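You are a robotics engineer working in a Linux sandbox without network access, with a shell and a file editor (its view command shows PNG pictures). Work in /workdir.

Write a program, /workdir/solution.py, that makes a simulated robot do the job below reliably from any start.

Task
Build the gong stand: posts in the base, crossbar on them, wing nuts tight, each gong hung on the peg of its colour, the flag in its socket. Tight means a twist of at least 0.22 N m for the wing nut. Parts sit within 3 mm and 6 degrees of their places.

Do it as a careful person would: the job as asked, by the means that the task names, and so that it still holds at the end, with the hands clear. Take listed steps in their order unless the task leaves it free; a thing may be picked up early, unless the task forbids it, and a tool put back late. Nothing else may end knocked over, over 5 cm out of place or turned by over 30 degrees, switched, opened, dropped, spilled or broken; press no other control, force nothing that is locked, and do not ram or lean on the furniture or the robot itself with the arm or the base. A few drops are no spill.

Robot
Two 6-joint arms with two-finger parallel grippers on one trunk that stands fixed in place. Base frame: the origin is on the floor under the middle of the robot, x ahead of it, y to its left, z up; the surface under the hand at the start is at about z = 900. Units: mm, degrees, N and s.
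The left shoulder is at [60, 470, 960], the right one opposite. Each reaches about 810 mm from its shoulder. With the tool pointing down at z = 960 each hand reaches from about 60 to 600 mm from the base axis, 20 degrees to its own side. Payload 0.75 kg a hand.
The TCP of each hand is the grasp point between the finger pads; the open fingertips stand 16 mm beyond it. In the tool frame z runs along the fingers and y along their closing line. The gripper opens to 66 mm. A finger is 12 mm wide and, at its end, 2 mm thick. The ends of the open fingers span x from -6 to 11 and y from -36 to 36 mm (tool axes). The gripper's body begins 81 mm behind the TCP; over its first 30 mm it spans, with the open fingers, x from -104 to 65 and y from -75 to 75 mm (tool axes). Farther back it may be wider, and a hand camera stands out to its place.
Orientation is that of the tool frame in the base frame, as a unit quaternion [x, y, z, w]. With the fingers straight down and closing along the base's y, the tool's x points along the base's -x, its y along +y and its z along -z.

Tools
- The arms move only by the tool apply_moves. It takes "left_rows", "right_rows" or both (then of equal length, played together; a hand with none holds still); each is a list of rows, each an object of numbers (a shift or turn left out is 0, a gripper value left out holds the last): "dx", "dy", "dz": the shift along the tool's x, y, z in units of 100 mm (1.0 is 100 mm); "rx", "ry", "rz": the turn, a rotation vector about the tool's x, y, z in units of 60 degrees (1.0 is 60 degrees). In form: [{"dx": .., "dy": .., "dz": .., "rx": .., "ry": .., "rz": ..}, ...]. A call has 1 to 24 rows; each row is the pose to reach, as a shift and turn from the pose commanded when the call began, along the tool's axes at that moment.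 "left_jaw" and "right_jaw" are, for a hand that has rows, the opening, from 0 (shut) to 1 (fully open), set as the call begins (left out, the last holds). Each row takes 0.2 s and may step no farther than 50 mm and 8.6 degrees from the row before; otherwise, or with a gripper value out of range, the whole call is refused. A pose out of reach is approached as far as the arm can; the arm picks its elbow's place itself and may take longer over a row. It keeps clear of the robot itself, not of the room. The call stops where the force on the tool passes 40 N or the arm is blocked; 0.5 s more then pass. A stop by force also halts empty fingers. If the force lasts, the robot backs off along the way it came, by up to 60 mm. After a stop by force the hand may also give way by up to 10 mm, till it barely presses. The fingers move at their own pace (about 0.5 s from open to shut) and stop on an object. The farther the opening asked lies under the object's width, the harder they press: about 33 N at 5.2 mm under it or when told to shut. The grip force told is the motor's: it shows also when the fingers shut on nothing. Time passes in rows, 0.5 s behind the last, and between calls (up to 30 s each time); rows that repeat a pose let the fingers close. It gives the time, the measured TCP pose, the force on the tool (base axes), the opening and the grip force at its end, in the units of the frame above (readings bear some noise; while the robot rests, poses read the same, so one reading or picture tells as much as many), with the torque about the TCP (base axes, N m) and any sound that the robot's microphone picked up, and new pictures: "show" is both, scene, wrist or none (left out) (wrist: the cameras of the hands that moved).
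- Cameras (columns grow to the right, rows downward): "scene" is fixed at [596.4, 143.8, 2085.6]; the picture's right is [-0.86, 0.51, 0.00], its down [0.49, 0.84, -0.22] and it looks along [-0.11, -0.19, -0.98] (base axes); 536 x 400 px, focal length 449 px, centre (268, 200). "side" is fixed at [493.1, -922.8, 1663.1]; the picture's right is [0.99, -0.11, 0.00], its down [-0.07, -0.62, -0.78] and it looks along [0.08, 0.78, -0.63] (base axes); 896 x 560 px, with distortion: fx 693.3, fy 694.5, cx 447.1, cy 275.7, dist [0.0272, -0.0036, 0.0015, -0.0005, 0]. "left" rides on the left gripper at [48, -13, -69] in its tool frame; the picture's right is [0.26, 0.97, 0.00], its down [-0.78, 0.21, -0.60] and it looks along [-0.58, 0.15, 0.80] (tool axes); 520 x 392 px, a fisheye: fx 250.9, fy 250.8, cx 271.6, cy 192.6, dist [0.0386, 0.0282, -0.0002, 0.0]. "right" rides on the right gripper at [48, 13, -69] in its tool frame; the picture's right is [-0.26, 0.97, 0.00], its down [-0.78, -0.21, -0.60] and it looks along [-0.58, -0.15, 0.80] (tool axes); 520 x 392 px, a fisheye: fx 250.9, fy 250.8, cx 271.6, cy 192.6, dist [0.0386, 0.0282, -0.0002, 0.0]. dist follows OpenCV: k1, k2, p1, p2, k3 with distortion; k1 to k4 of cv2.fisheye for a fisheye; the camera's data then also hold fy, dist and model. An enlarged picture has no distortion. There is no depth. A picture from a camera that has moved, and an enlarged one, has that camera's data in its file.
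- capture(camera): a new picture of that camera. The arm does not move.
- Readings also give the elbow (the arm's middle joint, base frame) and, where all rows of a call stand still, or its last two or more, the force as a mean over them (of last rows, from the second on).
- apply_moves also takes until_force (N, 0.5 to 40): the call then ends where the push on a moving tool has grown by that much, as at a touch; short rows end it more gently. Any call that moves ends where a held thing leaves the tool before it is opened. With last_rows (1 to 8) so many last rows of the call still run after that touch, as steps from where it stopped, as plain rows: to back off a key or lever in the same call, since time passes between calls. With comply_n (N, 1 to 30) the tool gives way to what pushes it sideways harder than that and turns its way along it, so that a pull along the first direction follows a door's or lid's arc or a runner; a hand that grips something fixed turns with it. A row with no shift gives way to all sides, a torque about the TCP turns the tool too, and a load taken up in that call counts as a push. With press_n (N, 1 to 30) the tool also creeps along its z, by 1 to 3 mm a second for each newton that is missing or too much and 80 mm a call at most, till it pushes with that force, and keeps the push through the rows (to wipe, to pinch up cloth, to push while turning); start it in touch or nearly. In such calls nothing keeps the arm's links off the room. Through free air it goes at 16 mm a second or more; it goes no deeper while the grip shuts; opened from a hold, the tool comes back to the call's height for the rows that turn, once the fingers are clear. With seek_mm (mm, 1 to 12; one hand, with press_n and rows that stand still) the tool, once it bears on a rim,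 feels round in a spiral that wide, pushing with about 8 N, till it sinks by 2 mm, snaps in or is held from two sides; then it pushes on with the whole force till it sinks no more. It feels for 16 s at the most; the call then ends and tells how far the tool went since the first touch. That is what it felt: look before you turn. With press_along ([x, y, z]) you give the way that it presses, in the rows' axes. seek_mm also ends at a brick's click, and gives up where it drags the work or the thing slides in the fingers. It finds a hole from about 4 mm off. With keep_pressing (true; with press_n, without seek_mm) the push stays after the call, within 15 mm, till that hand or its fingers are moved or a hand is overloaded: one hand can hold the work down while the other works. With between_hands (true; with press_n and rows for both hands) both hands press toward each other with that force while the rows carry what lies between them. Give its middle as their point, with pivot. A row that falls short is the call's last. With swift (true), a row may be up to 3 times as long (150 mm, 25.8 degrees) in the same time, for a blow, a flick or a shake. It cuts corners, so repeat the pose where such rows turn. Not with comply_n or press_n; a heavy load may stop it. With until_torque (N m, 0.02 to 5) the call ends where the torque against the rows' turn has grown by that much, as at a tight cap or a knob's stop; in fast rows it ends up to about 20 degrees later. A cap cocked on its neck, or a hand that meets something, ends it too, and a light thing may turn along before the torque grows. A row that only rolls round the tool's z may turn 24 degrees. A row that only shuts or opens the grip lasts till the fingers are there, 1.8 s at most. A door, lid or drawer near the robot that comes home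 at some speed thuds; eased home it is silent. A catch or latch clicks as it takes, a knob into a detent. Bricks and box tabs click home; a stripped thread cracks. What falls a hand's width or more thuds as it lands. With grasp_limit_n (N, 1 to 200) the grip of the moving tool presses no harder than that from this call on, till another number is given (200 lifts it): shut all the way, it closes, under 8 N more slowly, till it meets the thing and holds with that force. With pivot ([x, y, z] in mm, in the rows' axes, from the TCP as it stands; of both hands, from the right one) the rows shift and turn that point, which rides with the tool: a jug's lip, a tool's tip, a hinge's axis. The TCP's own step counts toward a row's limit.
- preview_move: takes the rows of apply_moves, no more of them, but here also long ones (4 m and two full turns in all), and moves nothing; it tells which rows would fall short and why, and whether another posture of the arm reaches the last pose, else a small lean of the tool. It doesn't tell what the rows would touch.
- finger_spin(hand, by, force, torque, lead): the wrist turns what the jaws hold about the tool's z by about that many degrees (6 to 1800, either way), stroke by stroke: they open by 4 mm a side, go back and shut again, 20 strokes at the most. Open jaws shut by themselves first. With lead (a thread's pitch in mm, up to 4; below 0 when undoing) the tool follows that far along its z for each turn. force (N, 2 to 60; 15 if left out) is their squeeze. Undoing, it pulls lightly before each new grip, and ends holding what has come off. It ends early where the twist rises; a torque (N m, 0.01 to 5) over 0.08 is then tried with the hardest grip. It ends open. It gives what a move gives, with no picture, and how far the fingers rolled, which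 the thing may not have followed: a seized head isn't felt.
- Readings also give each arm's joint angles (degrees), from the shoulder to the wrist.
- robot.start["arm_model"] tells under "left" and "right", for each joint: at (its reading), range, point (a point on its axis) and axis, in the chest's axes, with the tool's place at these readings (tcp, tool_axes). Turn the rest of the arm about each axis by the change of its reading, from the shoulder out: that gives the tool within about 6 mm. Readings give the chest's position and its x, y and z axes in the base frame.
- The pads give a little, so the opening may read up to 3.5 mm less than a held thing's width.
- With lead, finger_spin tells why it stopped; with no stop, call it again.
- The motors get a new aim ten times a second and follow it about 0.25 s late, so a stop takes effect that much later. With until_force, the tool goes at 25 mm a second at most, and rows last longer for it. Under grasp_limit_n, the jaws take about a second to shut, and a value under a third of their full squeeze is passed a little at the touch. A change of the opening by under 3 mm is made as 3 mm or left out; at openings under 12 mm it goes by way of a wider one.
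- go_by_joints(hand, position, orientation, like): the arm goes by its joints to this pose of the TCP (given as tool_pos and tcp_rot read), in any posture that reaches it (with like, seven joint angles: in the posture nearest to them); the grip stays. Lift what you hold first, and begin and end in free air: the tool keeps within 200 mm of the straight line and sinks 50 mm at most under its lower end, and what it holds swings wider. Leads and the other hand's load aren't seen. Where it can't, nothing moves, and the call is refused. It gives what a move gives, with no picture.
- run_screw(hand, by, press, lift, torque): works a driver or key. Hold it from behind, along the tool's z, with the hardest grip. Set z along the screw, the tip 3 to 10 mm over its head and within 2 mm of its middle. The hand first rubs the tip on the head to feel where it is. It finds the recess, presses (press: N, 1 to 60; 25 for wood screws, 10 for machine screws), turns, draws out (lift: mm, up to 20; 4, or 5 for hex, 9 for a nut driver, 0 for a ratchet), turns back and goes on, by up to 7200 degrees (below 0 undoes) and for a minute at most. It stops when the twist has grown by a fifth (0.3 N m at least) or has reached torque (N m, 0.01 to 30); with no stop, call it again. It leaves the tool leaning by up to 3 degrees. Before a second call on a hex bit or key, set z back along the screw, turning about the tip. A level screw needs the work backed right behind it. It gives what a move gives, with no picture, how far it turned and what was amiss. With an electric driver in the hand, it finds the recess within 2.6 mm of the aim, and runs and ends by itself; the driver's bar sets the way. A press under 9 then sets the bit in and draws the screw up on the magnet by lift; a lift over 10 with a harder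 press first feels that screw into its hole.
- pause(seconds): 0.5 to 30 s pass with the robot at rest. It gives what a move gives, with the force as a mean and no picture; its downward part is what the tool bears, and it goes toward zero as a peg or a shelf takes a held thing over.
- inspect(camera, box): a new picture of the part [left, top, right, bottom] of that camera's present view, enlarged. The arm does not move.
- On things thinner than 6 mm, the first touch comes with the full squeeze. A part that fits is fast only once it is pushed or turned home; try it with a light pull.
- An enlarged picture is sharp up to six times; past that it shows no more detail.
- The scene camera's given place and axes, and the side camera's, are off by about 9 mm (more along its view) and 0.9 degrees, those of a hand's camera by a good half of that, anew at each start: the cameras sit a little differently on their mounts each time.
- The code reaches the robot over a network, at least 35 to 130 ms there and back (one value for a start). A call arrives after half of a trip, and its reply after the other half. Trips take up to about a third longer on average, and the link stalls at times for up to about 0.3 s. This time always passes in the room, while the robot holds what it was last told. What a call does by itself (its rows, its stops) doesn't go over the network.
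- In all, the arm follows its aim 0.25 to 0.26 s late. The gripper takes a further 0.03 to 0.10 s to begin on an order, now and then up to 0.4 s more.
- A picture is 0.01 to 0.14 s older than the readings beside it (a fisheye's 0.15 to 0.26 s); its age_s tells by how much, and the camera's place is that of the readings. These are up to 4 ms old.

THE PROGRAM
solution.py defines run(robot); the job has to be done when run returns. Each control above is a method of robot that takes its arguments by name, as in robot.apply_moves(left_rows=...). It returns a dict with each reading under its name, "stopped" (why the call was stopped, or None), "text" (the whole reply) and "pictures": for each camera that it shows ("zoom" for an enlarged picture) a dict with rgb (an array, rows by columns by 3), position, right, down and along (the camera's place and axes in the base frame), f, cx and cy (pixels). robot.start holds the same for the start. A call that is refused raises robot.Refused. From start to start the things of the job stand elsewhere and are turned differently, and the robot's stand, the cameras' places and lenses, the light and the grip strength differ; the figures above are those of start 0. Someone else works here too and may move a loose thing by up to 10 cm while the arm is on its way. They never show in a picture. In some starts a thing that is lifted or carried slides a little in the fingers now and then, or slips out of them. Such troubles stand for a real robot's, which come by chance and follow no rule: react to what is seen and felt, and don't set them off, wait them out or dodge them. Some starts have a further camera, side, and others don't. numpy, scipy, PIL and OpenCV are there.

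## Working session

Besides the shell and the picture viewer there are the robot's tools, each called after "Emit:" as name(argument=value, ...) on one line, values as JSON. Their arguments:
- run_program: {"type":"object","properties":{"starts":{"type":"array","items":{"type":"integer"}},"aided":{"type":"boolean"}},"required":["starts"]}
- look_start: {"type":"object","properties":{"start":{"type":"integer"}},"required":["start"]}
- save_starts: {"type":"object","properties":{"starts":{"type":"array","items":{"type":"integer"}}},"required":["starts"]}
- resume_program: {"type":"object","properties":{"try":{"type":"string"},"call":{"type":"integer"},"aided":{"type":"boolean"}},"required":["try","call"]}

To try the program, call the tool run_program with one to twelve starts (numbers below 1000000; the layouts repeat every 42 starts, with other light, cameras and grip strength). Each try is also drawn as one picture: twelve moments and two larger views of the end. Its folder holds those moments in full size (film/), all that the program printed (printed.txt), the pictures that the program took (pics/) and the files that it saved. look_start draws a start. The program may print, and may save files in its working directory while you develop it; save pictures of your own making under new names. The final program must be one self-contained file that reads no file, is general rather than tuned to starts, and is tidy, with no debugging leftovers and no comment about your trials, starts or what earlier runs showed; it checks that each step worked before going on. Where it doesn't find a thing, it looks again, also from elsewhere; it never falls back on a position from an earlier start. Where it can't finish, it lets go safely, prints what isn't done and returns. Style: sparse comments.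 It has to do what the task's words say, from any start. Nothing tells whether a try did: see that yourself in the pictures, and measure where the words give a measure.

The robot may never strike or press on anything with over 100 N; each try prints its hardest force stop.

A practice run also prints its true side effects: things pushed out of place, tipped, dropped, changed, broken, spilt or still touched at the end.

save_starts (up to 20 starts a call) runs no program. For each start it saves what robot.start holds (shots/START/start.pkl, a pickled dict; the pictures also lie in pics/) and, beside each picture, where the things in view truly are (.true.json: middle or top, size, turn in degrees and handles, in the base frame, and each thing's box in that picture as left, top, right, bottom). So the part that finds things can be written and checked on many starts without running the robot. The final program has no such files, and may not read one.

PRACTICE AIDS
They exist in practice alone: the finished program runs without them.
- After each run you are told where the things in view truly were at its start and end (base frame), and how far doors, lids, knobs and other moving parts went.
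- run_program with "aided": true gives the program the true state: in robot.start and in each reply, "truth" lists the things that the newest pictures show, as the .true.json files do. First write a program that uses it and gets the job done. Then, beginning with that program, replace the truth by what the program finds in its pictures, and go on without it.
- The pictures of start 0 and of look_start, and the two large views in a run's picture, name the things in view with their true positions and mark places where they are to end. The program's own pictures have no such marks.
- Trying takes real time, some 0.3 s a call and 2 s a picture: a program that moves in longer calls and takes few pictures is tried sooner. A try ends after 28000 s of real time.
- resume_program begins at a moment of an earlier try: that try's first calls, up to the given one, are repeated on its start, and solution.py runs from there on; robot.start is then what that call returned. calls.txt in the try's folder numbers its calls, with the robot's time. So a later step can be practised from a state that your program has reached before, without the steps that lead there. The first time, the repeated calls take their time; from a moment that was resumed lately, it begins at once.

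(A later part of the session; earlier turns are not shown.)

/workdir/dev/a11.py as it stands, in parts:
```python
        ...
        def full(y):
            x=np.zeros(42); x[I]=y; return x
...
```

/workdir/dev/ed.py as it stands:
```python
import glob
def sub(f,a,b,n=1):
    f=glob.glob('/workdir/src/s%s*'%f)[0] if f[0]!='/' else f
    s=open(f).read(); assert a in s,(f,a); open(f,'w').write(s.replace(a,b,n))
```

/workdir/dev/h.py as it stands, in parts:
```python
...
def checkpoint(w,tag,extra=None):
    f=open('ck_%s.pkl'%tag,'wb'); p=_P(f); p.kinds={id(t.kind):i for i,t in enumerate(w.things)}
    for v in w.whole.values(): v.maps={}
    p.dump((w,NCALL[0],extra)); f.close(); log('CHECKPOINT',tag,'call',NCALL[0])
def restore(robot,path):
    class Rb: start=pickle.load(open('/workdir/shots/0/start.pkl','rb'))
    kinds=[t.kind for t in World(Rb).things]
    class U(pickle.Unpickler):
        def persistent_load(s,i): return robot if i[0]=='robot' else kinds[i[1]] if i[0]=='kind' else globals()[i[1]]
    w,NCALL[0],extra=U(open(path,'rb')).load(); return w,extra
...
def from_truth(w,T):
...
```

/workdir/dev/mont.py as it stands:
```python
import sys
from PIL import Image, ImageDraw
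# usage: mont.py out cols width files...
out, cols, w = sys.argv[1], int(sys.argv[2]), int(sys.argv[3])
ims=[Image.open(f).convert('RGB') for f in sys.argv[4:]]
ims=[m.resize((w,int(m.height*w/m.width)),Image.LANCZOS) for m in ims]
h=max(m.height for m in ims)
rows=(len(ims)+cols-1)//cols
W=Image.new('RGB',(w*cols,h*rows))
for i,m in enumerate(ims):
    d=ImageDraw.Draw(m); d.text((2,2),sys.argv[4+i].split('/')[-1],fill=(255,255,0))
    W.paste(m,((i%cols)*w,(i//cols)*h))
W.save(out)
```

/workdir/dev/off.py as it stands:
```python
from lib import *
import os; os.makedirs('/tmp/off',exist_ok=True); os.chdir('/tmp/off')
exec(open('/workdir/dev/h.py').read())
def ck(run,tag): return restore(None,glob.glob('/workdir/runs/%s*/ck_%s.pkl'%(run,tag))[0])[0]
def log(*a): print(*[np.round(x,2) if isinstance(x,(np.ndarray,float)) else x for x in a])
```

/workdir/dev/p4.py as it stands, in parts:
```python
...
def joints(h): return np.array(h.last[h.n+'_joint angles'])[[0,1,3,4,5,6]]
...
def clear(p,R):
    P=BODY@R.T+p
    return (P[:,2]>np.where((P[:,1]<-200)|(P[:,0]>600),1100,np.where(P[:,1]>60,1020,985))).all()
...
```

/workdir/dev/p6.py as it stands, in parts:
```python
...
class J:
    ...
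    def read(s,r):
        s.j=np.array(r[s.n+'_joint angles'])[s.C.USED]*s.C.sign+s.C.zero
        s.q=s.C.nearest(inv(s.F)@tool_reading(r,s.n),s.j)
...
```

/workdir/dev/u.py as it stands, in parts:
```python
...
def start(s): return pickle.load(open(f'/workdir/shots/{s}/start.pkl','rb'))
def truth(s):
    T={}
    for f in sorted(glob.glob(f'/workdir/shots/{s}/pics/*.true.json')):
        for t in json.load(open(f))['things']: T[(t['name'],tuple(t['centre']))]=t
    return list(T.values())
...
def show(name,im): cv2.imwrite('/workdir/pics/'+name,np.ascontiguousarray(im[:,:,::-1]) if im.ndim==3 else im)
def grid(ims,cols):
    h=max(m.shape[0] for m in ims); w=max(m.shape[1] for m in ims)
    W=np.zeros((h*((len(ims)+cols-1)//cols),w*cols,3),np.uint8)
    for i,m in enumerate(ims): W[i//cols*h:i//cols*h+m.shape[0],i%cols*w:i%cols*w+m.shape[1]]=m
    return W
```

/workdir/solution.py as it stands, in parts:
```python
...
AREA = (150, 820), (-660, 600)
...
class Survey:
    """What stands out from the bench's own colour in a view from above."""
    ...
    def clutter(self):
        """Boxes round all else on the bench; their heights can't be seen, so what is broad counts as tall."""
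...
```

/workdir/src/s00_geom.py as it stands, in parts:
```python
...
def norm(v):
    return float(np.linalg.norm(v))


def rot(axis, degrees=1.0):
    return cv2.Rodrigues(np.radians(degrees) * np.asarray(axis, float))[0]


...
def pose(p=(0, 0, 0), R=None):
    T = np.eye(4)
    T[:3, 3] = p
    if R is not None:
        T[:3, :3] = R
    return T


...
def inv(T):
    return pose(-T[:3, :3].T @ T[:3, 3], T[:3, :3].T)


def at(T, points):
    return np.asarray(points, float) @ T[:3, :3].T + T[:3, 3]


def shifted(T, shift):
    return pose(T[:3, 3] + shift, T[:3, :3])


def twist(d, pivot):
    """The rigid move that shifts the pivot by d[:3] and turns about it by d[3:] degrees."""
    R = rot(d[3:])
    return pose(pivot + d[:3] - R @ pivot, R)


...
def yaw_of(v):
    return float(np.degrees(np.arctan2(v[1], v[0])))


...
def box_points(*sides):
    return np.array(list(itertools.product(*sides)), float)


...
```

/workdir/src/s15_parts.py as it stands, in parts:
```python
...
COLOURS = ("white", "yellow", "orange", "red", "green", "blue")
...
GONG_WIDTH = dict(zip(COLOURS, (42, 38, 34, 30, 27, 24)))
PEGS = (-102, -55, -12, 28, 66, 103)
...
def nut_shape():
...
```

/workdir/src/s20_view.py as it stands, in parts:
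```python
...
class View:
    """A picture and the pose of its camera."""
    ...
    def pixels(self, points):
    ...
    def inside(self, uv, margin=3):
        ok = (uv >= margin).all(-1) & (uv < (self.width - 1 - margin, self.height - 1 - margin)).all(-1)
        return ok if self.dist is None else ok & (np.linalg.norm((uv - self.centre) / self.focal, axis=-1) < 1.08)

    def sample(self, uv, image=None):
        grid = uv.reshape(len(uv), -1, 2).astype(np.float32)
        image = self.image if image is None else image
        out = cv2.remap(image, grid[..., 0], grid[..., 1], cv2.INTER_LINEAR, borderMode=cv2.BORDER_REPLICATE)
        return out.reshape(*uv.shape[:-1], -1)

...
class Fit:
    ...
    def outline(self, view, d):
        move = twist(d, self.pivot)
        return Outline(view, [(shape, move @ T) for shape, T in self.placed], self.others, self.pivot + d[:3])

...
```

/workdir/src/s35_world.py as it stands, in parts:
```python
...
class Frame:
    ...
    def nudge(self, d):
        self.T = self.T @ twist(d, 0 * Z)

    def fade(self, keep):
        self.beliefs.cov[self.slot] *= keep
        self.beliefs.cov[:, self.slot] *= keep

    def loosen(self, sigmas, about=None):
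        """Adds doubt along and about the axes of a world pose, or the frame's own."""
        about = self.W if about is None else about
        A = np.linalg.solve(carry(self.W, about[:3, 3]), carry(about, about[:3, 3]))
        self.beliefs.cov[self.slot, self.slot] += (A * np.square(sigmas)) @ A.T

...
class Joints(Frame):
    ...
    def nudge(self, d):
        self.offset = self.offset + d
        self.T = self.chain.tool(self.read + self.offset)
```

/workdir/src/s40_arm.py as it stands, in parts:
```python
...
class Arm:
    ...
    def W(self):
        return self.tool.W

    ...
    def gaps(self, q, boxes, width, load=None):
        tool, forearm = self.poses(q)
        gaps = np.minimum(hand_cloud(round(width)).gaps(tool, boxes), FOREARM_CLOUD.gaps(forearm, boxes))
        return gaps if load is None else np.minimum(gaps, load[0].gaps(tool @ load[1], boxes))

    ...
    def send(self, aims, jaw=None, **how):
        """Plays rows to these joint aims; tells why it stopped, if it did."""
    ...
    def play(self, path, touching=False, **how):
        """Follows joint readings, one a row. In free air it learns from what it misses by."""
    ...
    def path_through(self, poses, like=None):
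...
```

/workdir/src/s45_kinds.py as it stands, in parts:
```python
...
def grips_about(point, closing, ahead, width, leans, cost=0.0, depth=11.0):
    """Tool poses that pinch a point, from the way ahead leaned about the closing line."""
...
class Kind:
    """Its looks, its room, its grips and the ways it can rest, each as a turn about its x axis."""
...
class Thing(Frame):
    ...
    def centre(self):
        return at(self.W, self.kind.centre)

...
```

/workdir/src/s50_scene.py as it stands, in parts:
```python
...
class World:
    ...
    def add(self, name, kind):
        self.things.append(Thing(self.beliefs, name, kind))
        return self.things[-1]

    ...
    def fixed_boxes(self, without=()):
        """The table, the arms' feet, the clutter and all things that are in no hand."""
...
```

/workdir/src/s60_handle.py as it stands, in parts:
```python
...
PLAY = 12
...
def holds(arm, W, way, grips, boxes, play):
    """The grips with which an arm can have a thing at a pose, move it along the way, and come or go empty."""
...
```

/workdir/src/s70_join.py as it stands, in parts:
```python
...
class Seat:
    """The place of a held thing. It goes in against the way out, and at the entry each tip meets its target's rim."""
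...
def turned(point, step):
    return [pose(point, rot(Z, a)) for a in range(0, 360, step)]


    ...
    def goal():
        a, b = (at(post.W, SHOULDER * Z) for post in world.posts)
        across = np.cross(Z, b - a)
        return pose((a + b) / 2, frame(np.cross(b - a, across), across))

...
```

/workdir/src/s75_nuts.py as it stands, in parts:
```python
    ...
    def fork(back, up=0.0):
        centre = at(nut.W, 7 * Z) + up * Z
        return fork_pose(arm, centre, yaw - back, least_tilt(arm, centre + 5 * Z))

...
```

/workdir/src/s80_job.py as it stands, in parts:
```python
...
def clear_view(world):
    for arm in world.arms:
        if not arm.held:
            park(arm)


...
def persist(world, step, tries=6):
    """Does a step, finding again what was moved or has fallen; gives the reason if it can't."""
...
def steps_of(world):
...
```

View /workdir/runs/026_start0/film.png

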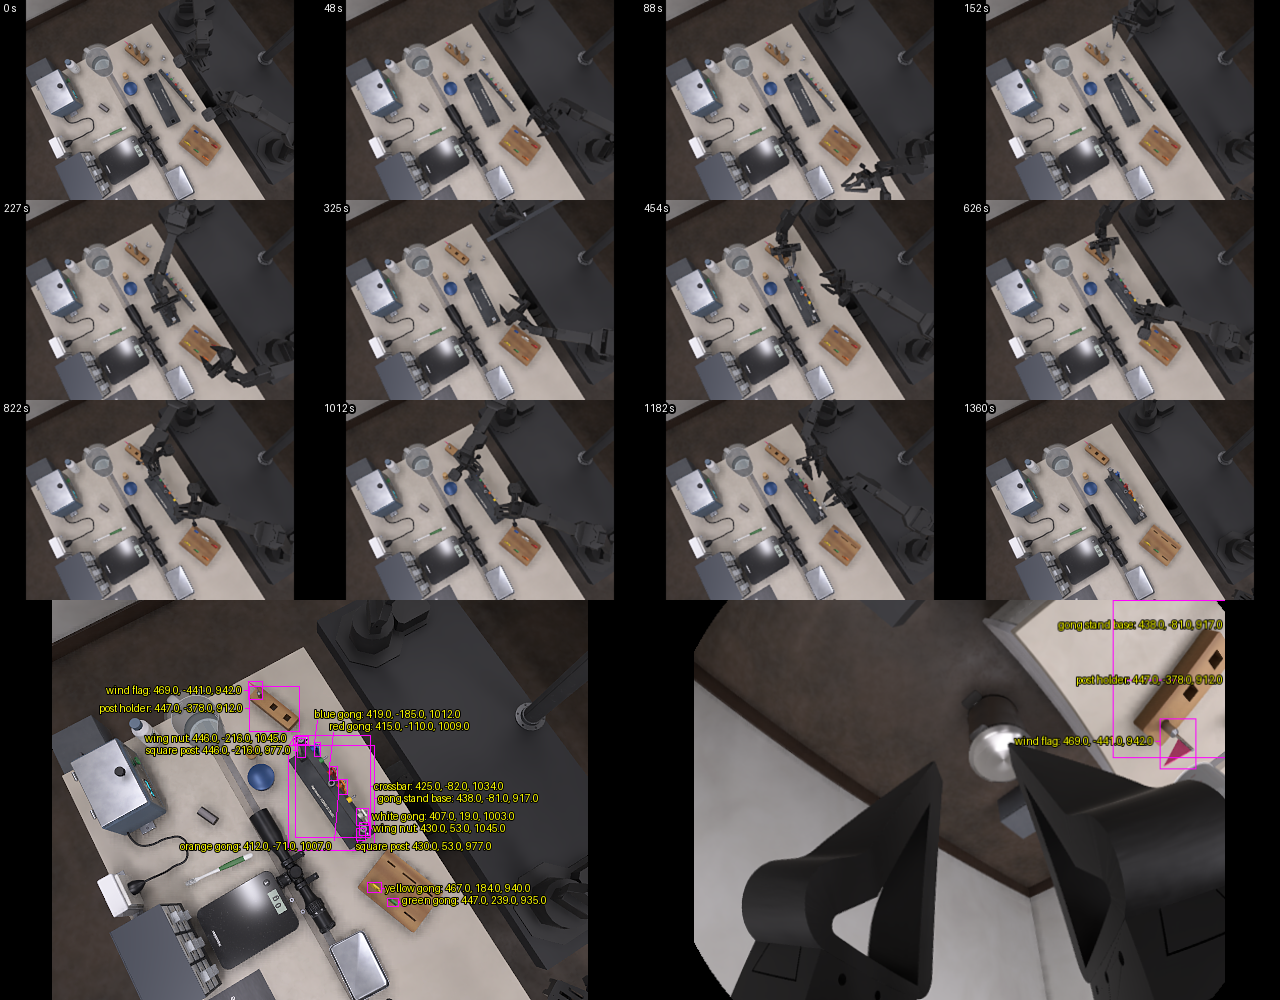

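```bash
cd /workdir; python3 - <<'E'
import numpy as np
np.set_printoptions(precision=2,suppress=True,linewidth=200)
m=np.loadtxt('runs/026_start0/moves.txt')
for r in m[((m[:,0]>425)&(m[:,0]<472))|((m[:,0]>620)&(m[:,0]<632))]: print(int(r[0]),'q6 %.0f'%r[13],(r[2:8]-r[8:14]),r[14:17],r[17:20],r[-1])
E
ls runs/026_start0/f04[5-7]*nut* runs/026_start0/f06[1-3]*nut*; cd dev; python3 mont.py ../pics/m.png 4 400 $(ls ../runs/026_start0/f04[5-7]*nut* | tail -2) $(ls ../runs/026_start0/f06[1-3]*nut* | tail -2)
```

```text
427 q6 49 [-0.31 -1.91 -0.41 -0.03  0.11  0.45] [ 4.  -4.7  0.2] [0.02 0.06 0.07] 19.4
428 q6 40 [-0.2  -0.7  -0.55 -0.24  0.11 -0.29] [ 1.6 -1.   1.6] [-0.02  0.01 -0.01] 18.8
429 q6 40 [-0.18 -0.73 -0.65 -0.2  -0.11 -0.35] [-0.7  1.  -0.4] [ 0.03 -0.03  0.  ] 49.8
430 q6 40 [-0.11 -1.91 -0.48 -0.06  0.23 -0.3 ] [ 2.8 -4.6  1.3] [ 0.02 -0.01 -0.02] 49.8
431 q6 -165 [ 0.34 -2.18  0.05 -0.12 -0.07 -0.42] [ 2.9 -3.9  1.9] [ 0.03 -0.01  0.  ] 49.8
434 q6 -165 [ 0.25 -0.74 -0.18 -0.03 -0.31 -0.33] [-1.2 -0.3  0.9] [0.   0.02 0.01] 49.8
435 q6 -165 [ 0.12 -0.96 -0.56 -0.03 -0.3  -0.1 ] [-1.9  1.6 -1.5] [ 0.02  0.03 -0.06] 49.8
436 q6 -165 [-0.02 -0.59 -1.18  0.07  0.24  0.25] [-1.3  3.4 -1. ] [-0.02 -0.03  0.02] 49.8
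437 q6 -165 [-0.14 -0.72 -0.74 -0.09 -0.24  0.28] [-2.5  3.4 -1.6] [-0.04  0.01  0.03] 49.8
438 q6 -165 [-0.27 -1.26 -0.4  -0.21  0.14  0.32] [ 2.1 -1.5 -0.6] [ 0.03  0.   -0.01] 49.8
439 q6 -165 [-0.18 -1.31 -0.61 -0.26  0.16  0.25] [ 1.3 -0.9 -0.4] [-0.02 -0.01  0.02] 18.8
441 q6 34 [-0.38 -2.36 -0.09 -0.13 -0.03  0.71] [ 3.7 -2.4 -0.2] [-0.05  0.03  0.03] 19.3
442 q6 25 [-0.3  -1.75  0.1   0.01 -0.8  -0.54] [-0.9  2.2 -1.9] [-0.01 -0.02 -0.02] 18.8
443 q6 25 [-0.26 -1.83  0.33 -0.02 -0.95 -0.35] [ 0.2  1.3 -0.6] [ 0.01 -0.01 -0.02] 49.8
444 q6 25 [-0.17 -2.28  0.03  0.03 -0.69 -0.46] [ 0.6 -0.1 -0.9] [-0.01  0.    0.  ] 49.8
445 q6 0 [ 0.39 -1.8   0.3  -0.15 -0.76 -0.47] [-1.7  2.9 -1.4] [-0.04 -0.04 -0.03] 49.8
448 q6 -0 [ 0.26 -0.43 -0.31  0.    0.16 -0.24] [ 0.8 -0.6  1.3] [ 0.03 -0.02  0.  ] 49.8
449 q6 -0 [ 0.16 -0.76 -0.7   0.23 -0.12  0.07] [-2.6  2.3 -1.9] [-0.01  0.   -0.01] 49.8
450 q6 -0 [ 0.12 -0.65 -0.91  0.29  0.12  0.05] [-1.7  1.7 -0.9] [ 0.02 -0.02  0.02] 18.8
452 q6 170 [ 0.32 -1.92 -0.29  0.15  0.    0.59] [ 3.  -3.7  1. ] [0.05 0.03 0.05] 19.1
453 q6 160 [ 0.25 -1.22 -0.67 -0.09 -0.11 -0.28] [-1.9  1.6 -0.8] [-0.02 -0.04 -0.01] 18.8
454 q6 160 [ 0.26 -1.21 -0.8  -0.01  0.48 -0.24] [ 2.7 -2.5  0.7] [ 0.05 -0.01 -0.06] 49.8
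455 q6 160 [ 0.22 -1.85 -0.6   0.04  0.28 -0.3 ] [ 3.  -4.3  2.5] [ 0.04  0.01 -0.04] 49.8
456 q6 -45 [ 0.28 -0.7  -0.83 -0.13  0.3  -0.22] [ 0.8 -0.9  1. ] [ 0.05  0.01 -0.03] 49.8
459 q6 -45 [ 0.26 -0.39 -1.02  0.06  0.15 -0.14] [-2.4  3.1 -0.3] [ 0.   -0.01  0.  ] 49.8
460 q6 -45 [ 0.13 -0.7  -0.81  0.24 -0.12  0.  ] [-3.3  2.9 -1.7] [-0.01 -0.02 -0.01] 49.8
461 q6 -45 [-0.15 -1.66 -0.62  0.11 -0.23  0.08] [-1.1  1.6 -1.1] [-0.06 -0.01  0.  ] 49.8
462 q6 -45 [-0.24 -1.79 -0.72 -0.08  0.34  0.2 ] [ 3.3 -4.9  1.7] [ 0.01 -0.03  0.01] 49.8
463 q6 -45 [-0.09 -0.4  -1.05 -0.2   0.11  0.28] [-2.4  3.5 -1.9] [ 0.   -0.01  0.02] 49.8
464 q6 -45 [-0.08 -1.06 -0.05 -0.09 -0.62  0.16] [-1.   1.2  0. ] [0.07 0.01 0.04] 18.8
465 q6 73 [ 0.   -1.24 -0.6   0.02 -0.07  0.  ] [ 1.2 -1.1  1.9] [0.   0.02 0.06] 17.6
466 q6 75 [-0.38 -1.91 -0.23  0.28 -0.18  1.12] [ 2.1 -3.1  3.6] [-0.06  0.36  0.35] 16.6
467 q6 79 [-0.39 -1.78 -0.46  0.26  0.02  1.19] [ 2.6 -3.9  4.4] [0.   0.39 0.44] 16.7
468 q6 70 [-0.08 -0.09 -1.7  -0.    0.38 -0.44] [-2.   2.8  3. ] [ 0.18  0.09 -0.12] 16.6
469 q6 70 [-0.08 -0.62 -1.4  -0.03  0.02 -0.09] [-2.7  3.2 -0.9] [ 0.02 -0.03  0.  ] 50.5
470 q6 70 [ 0.21 -2.56 -0.24 -0.03 -0.44 -0.03] [ 2.  -1.4 -0.1] [ 0.   -0.03  0.04] 50.5
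471 q6 70 [ 0.44 -2.27 -0.48 -0.13 -0.19  0.13] [ 2.6 -3.   1.1] [0.   0.01 0.01] 50.5
621 q6 0 [-0.36 -1.52 -1.08  0.35  0.07  0.32] [-0.6  0.7 -0.6] [ 0.   -0.02  0.01] 49.7
622 q6 0 [-0.22 -1.46 -1.1   0.17  0.21  0.28] [0.9 0.5 0.1] [-0.07  0.02  0.01] 18.7
623 q6 91 [ 0.   -1.05 -0.58  0.    0.01  0.  ] [-1.5 -0.4 -0.1] [ 0.03 -0.03  0.02] 19.2
624 q6 94 [ 0.23 -1.6  -0.21 -0.22  0.13  1.14] [2.1 1.2 2.5] [-0.01  0.08  0.21] 19.9
625 q6 98 [ 0.03 -1.64 -0.15  0.16  0.13  1.38] [2.  0.3 0.8] [0.02 0.   0.32] 20.2
626 q6 102 [-0.24 -1.77  0.05  0.34 -0.01  1.33] [2.9 0.2 2.2] [-0.01  0.03  0.4 ] 20.4
627 q6 106 [-0.34 -1.71 -0.03  0.29  0.08  1.22] [4.  2.1 2.6] [-0.03 -0.03  0.36] 20.6
628 q6 110 [-0.32 -1.7  -0.05  0.25  0.11  1.79] [3.4 1.1 2.9] [0.01 0.01 0.49] 20.6
629 q6 101 [ 0.   -1.05 -0.58  0.    0.01  0.  ] [ 0.1  0.7 -0.3] [ 0.04 -0.01 -0.03] 17.6
630 q6 101 [-0.03 -1.11 -0.47  0.14 -0.36  0.09] [-0.7 -0.5 -1. ] [ 0.02  0.02 -0.01] 49.6
631 q6 101 [-0.33 -0.5  -1.19  0.06  0.38 -0.22] [-2.8 -2.3 -0.1] [-0.01 -0.04 -0.02] 49.6
runs/026_start0/f0458_left_wing_nut.jpg
runs/026_start0/f0473_left_wing_nut.jpg
runs/026_start0/f0479_right_wing_nut.jpg
runs/026_start0/f0618_right_wing_nut.jpg
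runs/026_start0/f0634_right_wing_nut.jpg
```

View /workdir/pics/m.png

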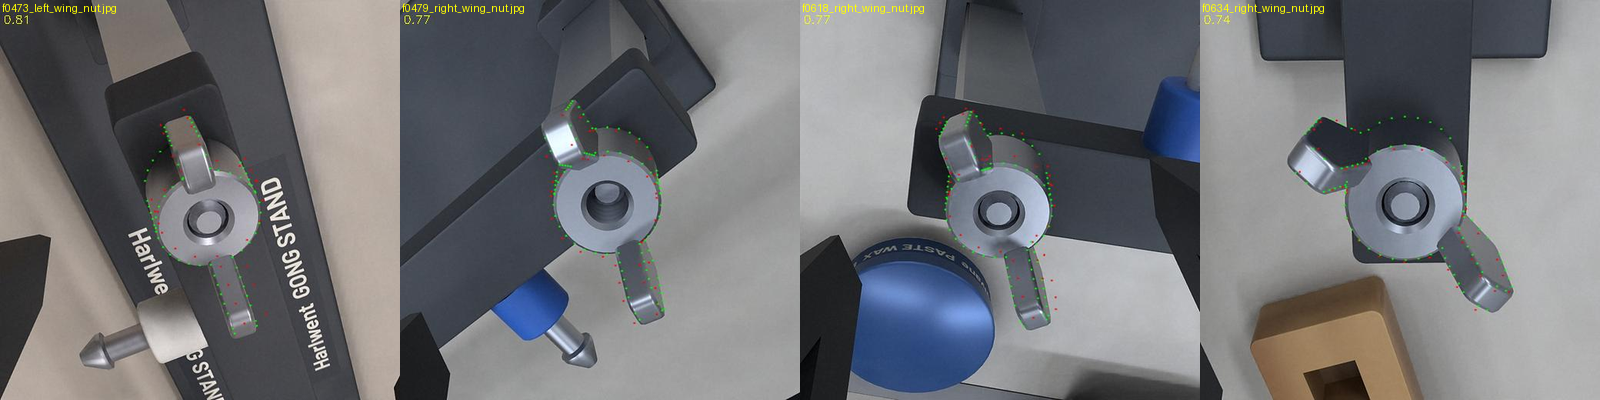

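```bash
cd /workdir/dev; cat > c2.py <<'E'
exec(open('off.py').read())
def why(w,thing,goals,way,lift):
    boxes=w.fixed_boxes([thing]); kind=thing.kind
    for arm in w.arms:
        f=holds(arm,thing.W,lift,kind.grips,boxes,PLAY); f0=holds(arm,thing.W,lift,kind.grips,boxes[:1],PLAY)
        l=[h for g in goals for h in holds(arm,g,way,kind.grips,boxes,6)]; l0=[h for g in goals for h in holds(arm,g,way,kind.grips,boxes[:1],6)]
        d=lambda hs:sorted({(round(yaw_of(h.grip.T[:3,2][[2,1]]*(-1,1))),int(at(h.grip.T,(4.5,0,11))[2]),round(h.cost)) for h in hs})
        print(arm.name,'first',d(f),'\n   free',d(f0),'\n   last',d(l)[:30],'\n   free',d(l0)[:30])
w=ck('026_start0','end'); bar=w.bar; c='green'
g=w.gongs[c]; hole=GONG_WIDTH[c]+16
why(w,g,[bar.W@p for p in turned((w.pegs[c],-25,7-hole),180)],-29*bar.W[:3,1],35*Z)
w=ck('025_start4','end'); n=sorted(w.nuts,key=lambda n:-n.centre[1])[0]
print(n.W.round(1))
why(w,n,[w.posts[0].W@p for p in turned(132*Z,15)],23*Z,35*Z)
E
python3 c2.py
```

```text
left first [(0, 51, 3), (15, 51, 3), (15, 51, 7), (15, 51, 8), (30, 51, 3), (30, 51, 4), (45, 51, 3), (45, 51, 4), (45, 53, 33), (45, 53, 34), (60, 51, 3), (60, 51, 4), (60, 53, 33), (60, 53, 34)] 
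   free [(-30, 51, 5), (-15, 51, 3), (-15, 51, 4), (0, 51, 3), (15, 51, 3), (15, 51, 7), (30, 51, 3), (30, 51, 4), (45, 51, 3), (45, 51, 4), (45, 53, 33), (45, 53, 34), (60, 51, 3), (60, 51, 4), (60, 53, 33), (60, 53, 34), (75, 51, 3), (75, 51, 5), (75, 52, 33), (75, 52, 35)] 
   last [] 
   free []
right first [] 
   free [] 
   last [(-90, 51, 4), (-90, 51, 34), (-75, 51, 4), (-75, 52, 34), (-60, 51, 4), (-60, 53, 34), (-45, 51, 4), (-45, 51, 5), (-45, 53, 34), (-30, 51, 4), (-30, 51, 5), (-30, 51, 6), (-15, 51, 4), (-15, 51, 5), (-15, 51, 12), (-15, 51, 13), (0, 51, 6), (15, 51, 4), (15, 51, 5), (15, 51, 12), (15, 51, 13), (30, 51, 4), (30, 51, 5), (30, 51, 6), (45, 51, 4), (45, 51, 5), (45, 53, 34), (60, 51, 4), (60, 53, 34), (75, 51, 4)] 
   free [(-90, 13, 4), (-90, 13, 5), (-90, 51, 3), (-90, 51, 33), (-75, 13, 4), (-75, 51, 3), (-75, 52, 33), (-60, 13, 4), (-60, 51, 3), (-60, 53, 33), (-45, 51, 3), (-45, 53, 33), (-30, 51, 3), (-30, 51, 4), (-30, 51, 5), (-15, 51, 3), (-15, 51, 11), (0, 51, 5), (15, 51, 3), (15, 51, 11), (30, 51, 3), (30, 51, 4), (30, 51, 5), (45, 51, 3), (45, 53, 33), (60, 13, 4), (60, 51, 3), (60, 53, 33), (75, 13, 4), (75, 51, 3)]
[[  0.2   0.   -1.  463. ]
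 [ -1.   -0.1  -0.3  33.8]
 [ -0.1   1.    0.  908.3]
 [  0.    0.    0.    1. ]]
left first [] 
   free [] 
   last [(-105, 18, 3), (-105, 18, 5), (-105, 18, 6), (-105, 18, 9), (-105, 18, 14), (-90, 18, 3), (-90, 18, 4), (-90, 18, 5), (-90, 18, 6), (-90, 18, 7), (-90, 18, 9), (-90, 18, 10), (-90, 18, 13), (-90, 18, 14), (-75, 17, 3), (-75, 17, 4), (-75, 17, 5), (-75, 17, 7), (-75, 17, 8), (-75, 17, 9), (-75, 17, 10), (-60, 17, 3), (-60, 17, 4), (-60, 17, 5), (-60, 17, 6), (-60, 17, 7), (-60, 17, 8), (-60, 17, 10), (-60, 17, 12), (-45, 17, 3)] 
   free [(-105, 18, 3), (-105, 18, 4), (-105, 18, 5), (-105, 18, 6), (-105, 18, 7), (-105, 18, 8), (-105, 18, 9), (-105, 18, 10), (-105, 18, 11), (-105, 18, 13), (-105, 18, 14), (-105, 18, 15), (-105, 18, 17), (-90, 18, 3), (-90, 18, 4), (-90, 18, 5), (-90, 18, 7), (-90, 18, 10), (-90, 18, 13), (-90, 18, 14), (-75, 17, 3), (-75, 17, 4), (-75, 17, 5), (-75, 17, 6), (-75, 17, 7), (-75, 17, 9), (-60, 17, 3), (-60, 17, 4), (-60, 17, 5), (-60, 17, 6)]
right first [] 
   free [] 
   last [] 
   free []
```

```bash
cd /workdir/dev; cat u.py; cat > kinsim.py <<'E'
# kinematic stand-in for the robot: tests planning and routing only
exec(open('/workdir/dev/off.py').read())
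import numpy as np
EXPECT={}; STROKES=collections.Counter(); ROWS=[0]; NR=np.random.default_rng(1)
def _send(self,aims,jaw=None,**how):
    ROWS[0]+=len(aims)+2.5
    if jaw is not None: self.width=max(jaw,EXPECT.pop('w',0)) if jaw==0 else jaw
    self.aim=aims[-1]; self.joints.read=self.aim+(NR.normal(size=6)*.05 if jaw is None else 0); self.joints.nudge(0); self.wrench=np.zeros(6)
Arm.send=_send
Arm.lag=lambda s,q,w:np.zeros(6)
Arm.go_by_joints=lambda s,q:s.send([q])
World.look=lambda s,c,things,*a,**k:[True]*len(things)
World.picture=lambda *a,**k:None
World.observe=lambda *a,**k:True
World.see_fingers=lambda *a,**k:True
_co=close_on
def close_on(arm,thing,grip): EXPECT['w']=grip.width-.7; _co(arm,thing,grip)
_to=take_over
def take_over(arm,thing):
    _to(arm,thing); P=arm.W@pose((4.5,0,10)); d=NR.normal(size=6)*(.6,0,.6,.5,1.2,.5)
    thing.T=inv(arm.W)@P@twist(d,0*Z)@inv(P)@thing.W
def turn_fork(arm,fork,span):
    arm.play(arm.path_through([fork(a) for a in np.linspace(0,span,30)[1:]]),touching=True)
    STROKES[arm.name]+=1
    if STROKES[arm.name]%3==0:
        n=min(arm.world.nuts,key=lambda n:norm(n.centre-arm.W[:3,3])); n.T[2,3]=126.5; return span,.5
    return span,0.
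_rel=Seat.release
def release(s,*a):
    s.thing.T=inv(s.arm.W)@shifted(s.goal(),-Z*(a[2] if len(a)>2 else 0)); _rel(s,*a)
Seat.release=release
def world_of(s):
    class Rb: start=start(s)
    w=World(Rb); T=truth(s)
    from_truth(w,T); w.pegs=dict(zip(COLOURS,PEGS))
    for t in w.things: t.fade(0); t.loosen(6*[.01])
    v=w.whole['scene']
    World.picture=lambda *a,**k:v
    global top_view
    def tv(world,camera):
        (x0,x1),(y0,y1)=AREA; x,y=np.meshgrid(np.arange(x0,x1),np.arange(y1,y0,-1)); uv=v.pixels(np.dstack([x,y,np.full(x.shape,900.)])); eye=v.T[:3,3]
        return View(dict(rgb=np.clip(v.sample(uv),1,255)*v.inside(uv,0)[...,None],f=eye[2]-900,position=eye,cx=eye[0]-x0+.5,cy=y1-eye[1]+.5,right=X,down=-Y,along=-Z))
    top_view=tv; sv=Survey(w); w.rim=sv.outline()
    own=[t for t in w.things]
    w.clutter=[b for b in sv.clutter() if b[0][0,3]>w.base.centre[0]+30 and min(t.kind.cloud.gaps(t.W,[b])[0] for t in own)>8]
    World.picture=lambda *a,**k:None
    clear_view(w)
    return w
LINES=[]
def log(*a): LINES.append(' '.join(str(np.round(x,2)) if isinstance(x,(np.ndarray,float)) else str(x) for x in a))
def job(w,tag,k0=0):
    out=[]; t0=time.time(); ROWS[0]=0; STROKES.clear()
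    for k,(name,step) in enumerate(steps_of(w)):
        if k<k0: continue
        n=len(LINES); why=persist(w,step,3); L=LINES[n:]
        out.append('%s%s%s%s%s'%(k,'h'*sum(l.startswith('pass_to') for l in L),'r'*sum(l.startswith('put_down') for l in L),'d'*sum(l.startswith('draw_near') for l in L),'!'*sum(l.startswith('TROUBLE') for l in L)))
        for l in [l for l in L if l.startswith('TROUBLE')][:1]: out.append('['+l[16:130]+']')
        if why: checkpoint(w,'%s_%d'%(tag,k)); out.append('FAIL'); break
    print(tag,' '.join(o for o in out if not o.isdigit()),'| cpu %.0f move %.0f'%(time.time()-t0,ROWS[0]*.2),flush=True)
if __name__=='__main__':
    for s in sys.argv[1:]:
        job(ck(s,'0') if '_' in s else world_of(int(s)),s)
E
cat > /tmp/e.py <<'E'
from ed import sub
sub('45','''    grips = (grips_about((top - 9) * Z, X, -Z, 20, range(-90, 91, 15), 0)
             + grips_about((top - 9) * Z, X, -Z, 20, (-90, -75, -60, -45, 45, 60, 75, 90), 30, 15)
             + grips_about(w / 2 * Z, X, -Z, w, [*range(-135, -59, 15), *range(60, 136, 15)], 1))
''','''    across = [*range(-135, -44, 15), *range(45, 136, 15)]
    grips = (grips_about((top - 7) * Z, X, -Z, 20, range(-90, 91, 15), 0)
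             + grips_about((w + 8) * Z, X, -Z, 20, across, 1)
             + grips_about((top - 12) * Z, X, -Z, 20, across, 30, 15)
             + grips_about(w / 2 * Z, X, -Z, w, across, 1))
''')
sub('45','''    return Kind(nut_shape(), boxes, grips_about(18 * Z, X, -Z, 35, range(-120, 121, 15), 0, 10), (90, 0, 180))
''','''    grips = [grip for roll, depth in itertools.product((0, -12, 12), (10, 13)) for grip in
             grips_about(18 * Z, rot(Z, roll) @ X, -Z, 35, range(-150, 151, 15), abs(roll) + 4 * (depth - 10), depth)]
    return Kind(nut_shape(), boxes, grips, (90, 0, 180))
''')
E
PYTHONPATH=. python3 /tmp/e.py; timeout 550 python3 kinsim.py 025_start0 025_start4 2 3 2>&1 | tail -20
```

```text
import numpy as np, pickle, json, glob, cv2
from scipy.spatial.transform import Rotation as Rot
np.set_printoptions(precision=2,suppress=True,linewidth=200)
def start(s): return pickle.load(open(f'/workdir/shots/{s}/start.pkl','rb'))
def truth(s):
    T={}
    for f in sorted(glob.glob(f'/workdir/shots/{s}/pics/*.true.json')):
        for t in json.load(open(f))['things']: T[(t['name'],tuple(t['centre']))]=t
    return list(T.values())
def loadpic(f):
    p=json.load(open(f.replace('.png','.json')))
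    for k in('position','right','down','along'): p[k]=np.array(p[k])
    p['rgb']=cv2.imread(f)[:,:,::-1].copy(); return p
def show(name,im): cv2.imwrite('/workdir/pics/'+name,np.ascontiguousarray(im[:,:,::-1]) if im.ndim==3 else im)
def grid(ims,cols):
    h=max(m.shape[0] for m in ims); w=max(m.shape[1] for m in ims)
    W=np.zeros((h*((len(ims)+cols-1)//cols),w*cols,3),np.uint8)
    for i,m in enumerate(ims): W[i//cols*h:i//cols*h+m.shape[0],i%cols*w:i%cols*w+m.shape[1]]=m
    return W
025_start0 0!!! [ post is not where it was thought to be close_on<reach_for<pick<bring<fetch<set_post] FAIL | cpu 7 move 74
025_start4 0!!! [ post is not where it was thought to be close_on<reach_for<pick<bring<fetch<set_post] FAIL | cpu 4 move 58
Traceback (most recent call last):
  File "/workdir/dev/kinsim.py", line 62, in <module>
    job(ck(s,'0') if '_' in s else world_of(int(s)),s)
                                   ~~~~~~~~^^^^^^^^
  File "/workdir/dev/kinsim.py", line 43, in world_of
    top_view=tv; sv=Survey(w); w.rim=sv.outline()
                    ~~~~~~^^^
  File "/workdir/src/s55_survey.py", line 50, in __init__
    self.world, self.camera, self.picture = world, camera, top_view(world, camera)
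                                                           ~~~~~~~~^^^^^^^^^^^^^^^
  File "/workdir/src/s55_survey.py", line 23, in top_view
    reply = world.robot.inspect(camera=camera, box=np.r_[corner, corner + tile].round(1).tolist())
            ^^^^^^^^^^^^^^^^^^^
AttributeError: type object 'Rb' has no attribute 'inspect'
```

```bash
cd /workdir/dev; sed -i "1s#.*#import sys; sys.path.insert(0,'/workdir/dev'); exec(open('/workdir/dev/lib.py').read())#" off.py; export OMP_NUM_THREADS=1 OPENBLAS_NUM_THREADS=1; (timeout 550 python3 kinsim.py 025_start0 2 4 6 2>&1 | tail -8) & (timeout 550 python3 kinsim.py 025_start4 3 5 7 2>&1 | tail -8); wait
```

```text
  File "/workdir/dev/kinsim.py", line 62, in <module>
    job(ck(s,'0') if '_' in s else world_of(int(s)),s)
    ~~~^^^^^^^^^^^^^^^^^^^^^^^^^^^^^^^^^^^^^^^^^^^^^^^
  File "/workdir/dev/kinsim.py", line 58, in job
    if why: checkpoint(w,'%s_%d'%(tag,k)); out.append('FAIL'); break
            ~~~~~~~~~~^^^^^^^^^^^^^^^^^^^
  File "<string>", line 43, in checkpoint
AttributeError: Can't get local object 'world_of.<locals>.Rb'
  File "/workdir/dev/kinsim.py", line 62, in <module>
    job(ck(s,'0') if '_' in s else world_of(int(s)),s)
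    ~~~^^^^^^^^^^^^^^^^^^^^^^^^^^^^^^^^^^^^^^^^^^^^^^^
  File "/workdir/dev/kinsim.py", line 58, in job
    if why: checkpoint(w,'%s_%d'%(tag,k)); out.append('FAIL'); break
            ~~~~~~~~~~^^^^^^^^^^^^^^^^^^^
  File "<string>", line 43, in checkpoint
AttributeError: Can't get local object 'world_of.<locals>.Rb'
```

```bash
cd /workdir/dev; sed -i "s/    w=World(Rb); T=truth(s)/    w=World(Rb); T=truth(s); w.robot=None/" kinsim.py; export OMP_NUM_THREADS=1 OPENBLAS_NUM_THREADS=1; (timeout 550 python3 kinsim.py 025_start0 2 4 6 2>&1 | tail -8) & (timeout 550 python3 kinsim.py 025_start4 3 5 7 2>&1 | tail -8); wait
```

```text
025_start0 5d 7h 10h 11h | cpu 53 move 677
2 0h 2h 3!!! [no grip brings the wing nut to its place plan<g<bring<fetch<start_nut] FAIL | cpu 27 move 187
4 2h 3r 6d | cpu 51 move 658
6 0h 2h 3r 5d 6d 7h 11h | cpu 53 move 743
025_start4 0h 2h 3r! [no grip brings the wing nut to its place plan<g<bring<fetch<start_nut] 6d | cpu 55 move 643
3 2h 5d 7h 9h 11h | cpu 44 move 702
5 2h 3r 6d 7!!! [no grip brings the blue gong to its place plan<g<bring<fetch<hang_gong] FAIL | cpu 51 move 362
7 0h 2h 3r 5d 6d 7h 11h | cpu 55 move 736
```

```bash
cd /workdir/dev; ls /tmp/off/ck_*; cat > c2.py <<'E'
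exec(open('off.py').read())
def why(w,thing,goals,way,lift):
    boxes=w.fixed_boxes([thing]); kind=thing.kind
    print(thing.name,thing.W[:3].round(1).tolist(),[a.held and a.held.name for a in w.arms],'goal',goals[0][:3,3].round())
    for arm in w.arms:
        f=holds(arm,thing.W,lift,kind.grips,boxes,PLAY); f0=holds(arm,thing.W,lift,kind.grips,boxes[:1],PLAY)
        l=[h for g in goals for h in holds(arm,g,way,kind.grips,boxes,6)]; l0=[h for g in goals for h in holds(arm,g,way,kind.grips,boxes[:1],6)]
        def d(hs):
            o={}
            for h in hs:
                k=(round(h.grip.T[2,3]+11*h.grip.T[2,2]+4.5*h.grip.T[2,0]),)
                o.setdefault(k,set()).add(round(np.degrees(np.arctan2(h.grip.T[1,2],-h.grip.T[2,2]))/15)*15)
            return {k:sorted(v) for k,v in o.items()}
        print(arm.name,'first',d(f),'\n   free',d(f0),'\n   last',d(l),'\n   free',d(l0))
def ok(tag): return restore(None,'/tmp/off/ck_%s.pkl'%tag)[0]
def why_gong(w,c):
    bar=w.bar; why(w,w.gongs[c],[bar.W@p for p in turned((w.pegs[c],-25,7-GONG_WIDTH[c]-16),180)],-29*bar.W[:3,1],35*Z)
def why_nut(w,k):
    n=[n for n in sorted(w.nuts,key=lambda n:-n.centre[1]) if not n.mounted][0]
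    why(w,n,[w.posts[k].W@p for p in turned(132*Z,15)],23*Z,35*Z)
if __name__=='__main__':
    why_gong(ok('5_7'),'blue'); why_nut(ok('2_3'),0)
E
python3 c2.py
```

```text
/tmp/off/ck_025_start0_0.pkl
/tmp/off/ck_025_start4_0.pkl
/tmp/off/ck_2_3.pkl
/tmp/off/ck_5_7.pkl
blue gong [[-0.4, 0.9, 0.0, 401.3], [-0.9, -0.4, 0.0, 165.2], [0.0, 0.0, 1.0, 905.0]] [None, None] goal [456.  30. 987.]
left first {(50,): [0, 15, 30, 45, 60, 75], (32,): [45, 60], (48,): [45], (47,): [60], (46,): [75]} 
   free {(12,): [45], (50,): [-15, 0, 15, 30, 45, 60, 75], (32,): [45, 60], (48,): [45], (47,): [60], (46,): [75]} 
   last {} 
   free {(12,): [-90, -75, -60, -45, 45, 60, 75, 90], (50,): [-90, -75, -60, 60, 75, 90], (32,): [-105, -90, -75, -60, -45, 45, 60, 75, 90, 105], (44,): [-105, 105], (45,): [-90, 90], (46,): [-75, 75], (47,): [-60, 60]}
right first {} 
   free {} 
   last {} 
   free {(12,): [-90, -75, -60, -45, 45, 60, 75, 90], (50,): [-90, -75, -60, -45, 45, 60, 75, 90], (32,): [-105, -90, -75, -60, -45, 45, 60, 75, 90, 105], (44,): [-105, 105], (45,): [-90, 90], (46,): [-75, 75], (47,): [-60, 60], (48,): [-45, 45]}
wing nut [[-0.7, 0.0, 0.7, 376.3], [0.7, 0.0, 0.7, -275.9], [0.0, 1.0, -0.0, 943.9]] [None, 'wing nut'] goal [ 551.  147. 1040.]
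left first {} 
   free {} 
   last {(18,): [-105, -90, -75, -60, 60, 75, 90, 105], (17,): [-105, -45, -30, 30, 45, 105], (19,): [-75, -60, -45, 45, 60, 75], (20,): [-30, 30]} 
   free {(18,): [-105, -90, -75, -60, 60, 75, 90, 105], (17,): [-105, -45, -30, 30, 45, 105], (19,): [-75, -60, -45, 45, 60, 75], (20,): [-30, 30]}
right first {(19,): [-150, -135, -75, -60], (18,): [-120, -105, -90, -75, -60], (16,): [-150], (17,): [-135, -120, -105]} 
   free {(19,): [-150, -135, -75, -60], (18,): [-120, -105, -90, -75, -60], (16,): [-150], (17,): [-135, -120, -105]} 
   last {} 
   free {(18,): [-105, -90, 90, 105], (17,): [-105, 105]}
```

```bash
cd /workdir/dev; cat > c3.py <<'E'
exec(open('c2.py').read().split("if __name__")[0])
def plot(w):
    v=w.whole['scene']; (x0,x1),(y0,y1)=AREA; x,y=np.meshgrid(np.arange(x0,x1),np.arange(y1,y0,-1)); im=v.sample(v.pixels(np.dstack([x,y,np.full(x.shape,900.)]))).astype(np.uint8).copy()
    def bx(b,c):
        T,h=b; p=at(T,box_points(*zip(-h,h)))[:,:2]; cv2.polylines(im,[cv2.convexHull(np.c_[p[:,0]-x0,y1-p[:,1]].astype(np.int32))],True,c,1)
    for b in w.clutter: bx(b,(255,0,0) if b[1][2]>40 else (255,255,0))
    for t in w.things:
        for b in t.boxes: bx(b,(0,255,0))
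    return np.rot90(im)
if __name__=='__main__':
    show('m.png',grid([plot(restore(None,'/tmp/off/ck_%s.pkl'%t)[0] if not t.startswith('0') else ck(*t.split(':'))) for t in sys.argv[1:]],1))
E
python3 c3.py 5_7 && echo ok
```

```text
ok
```

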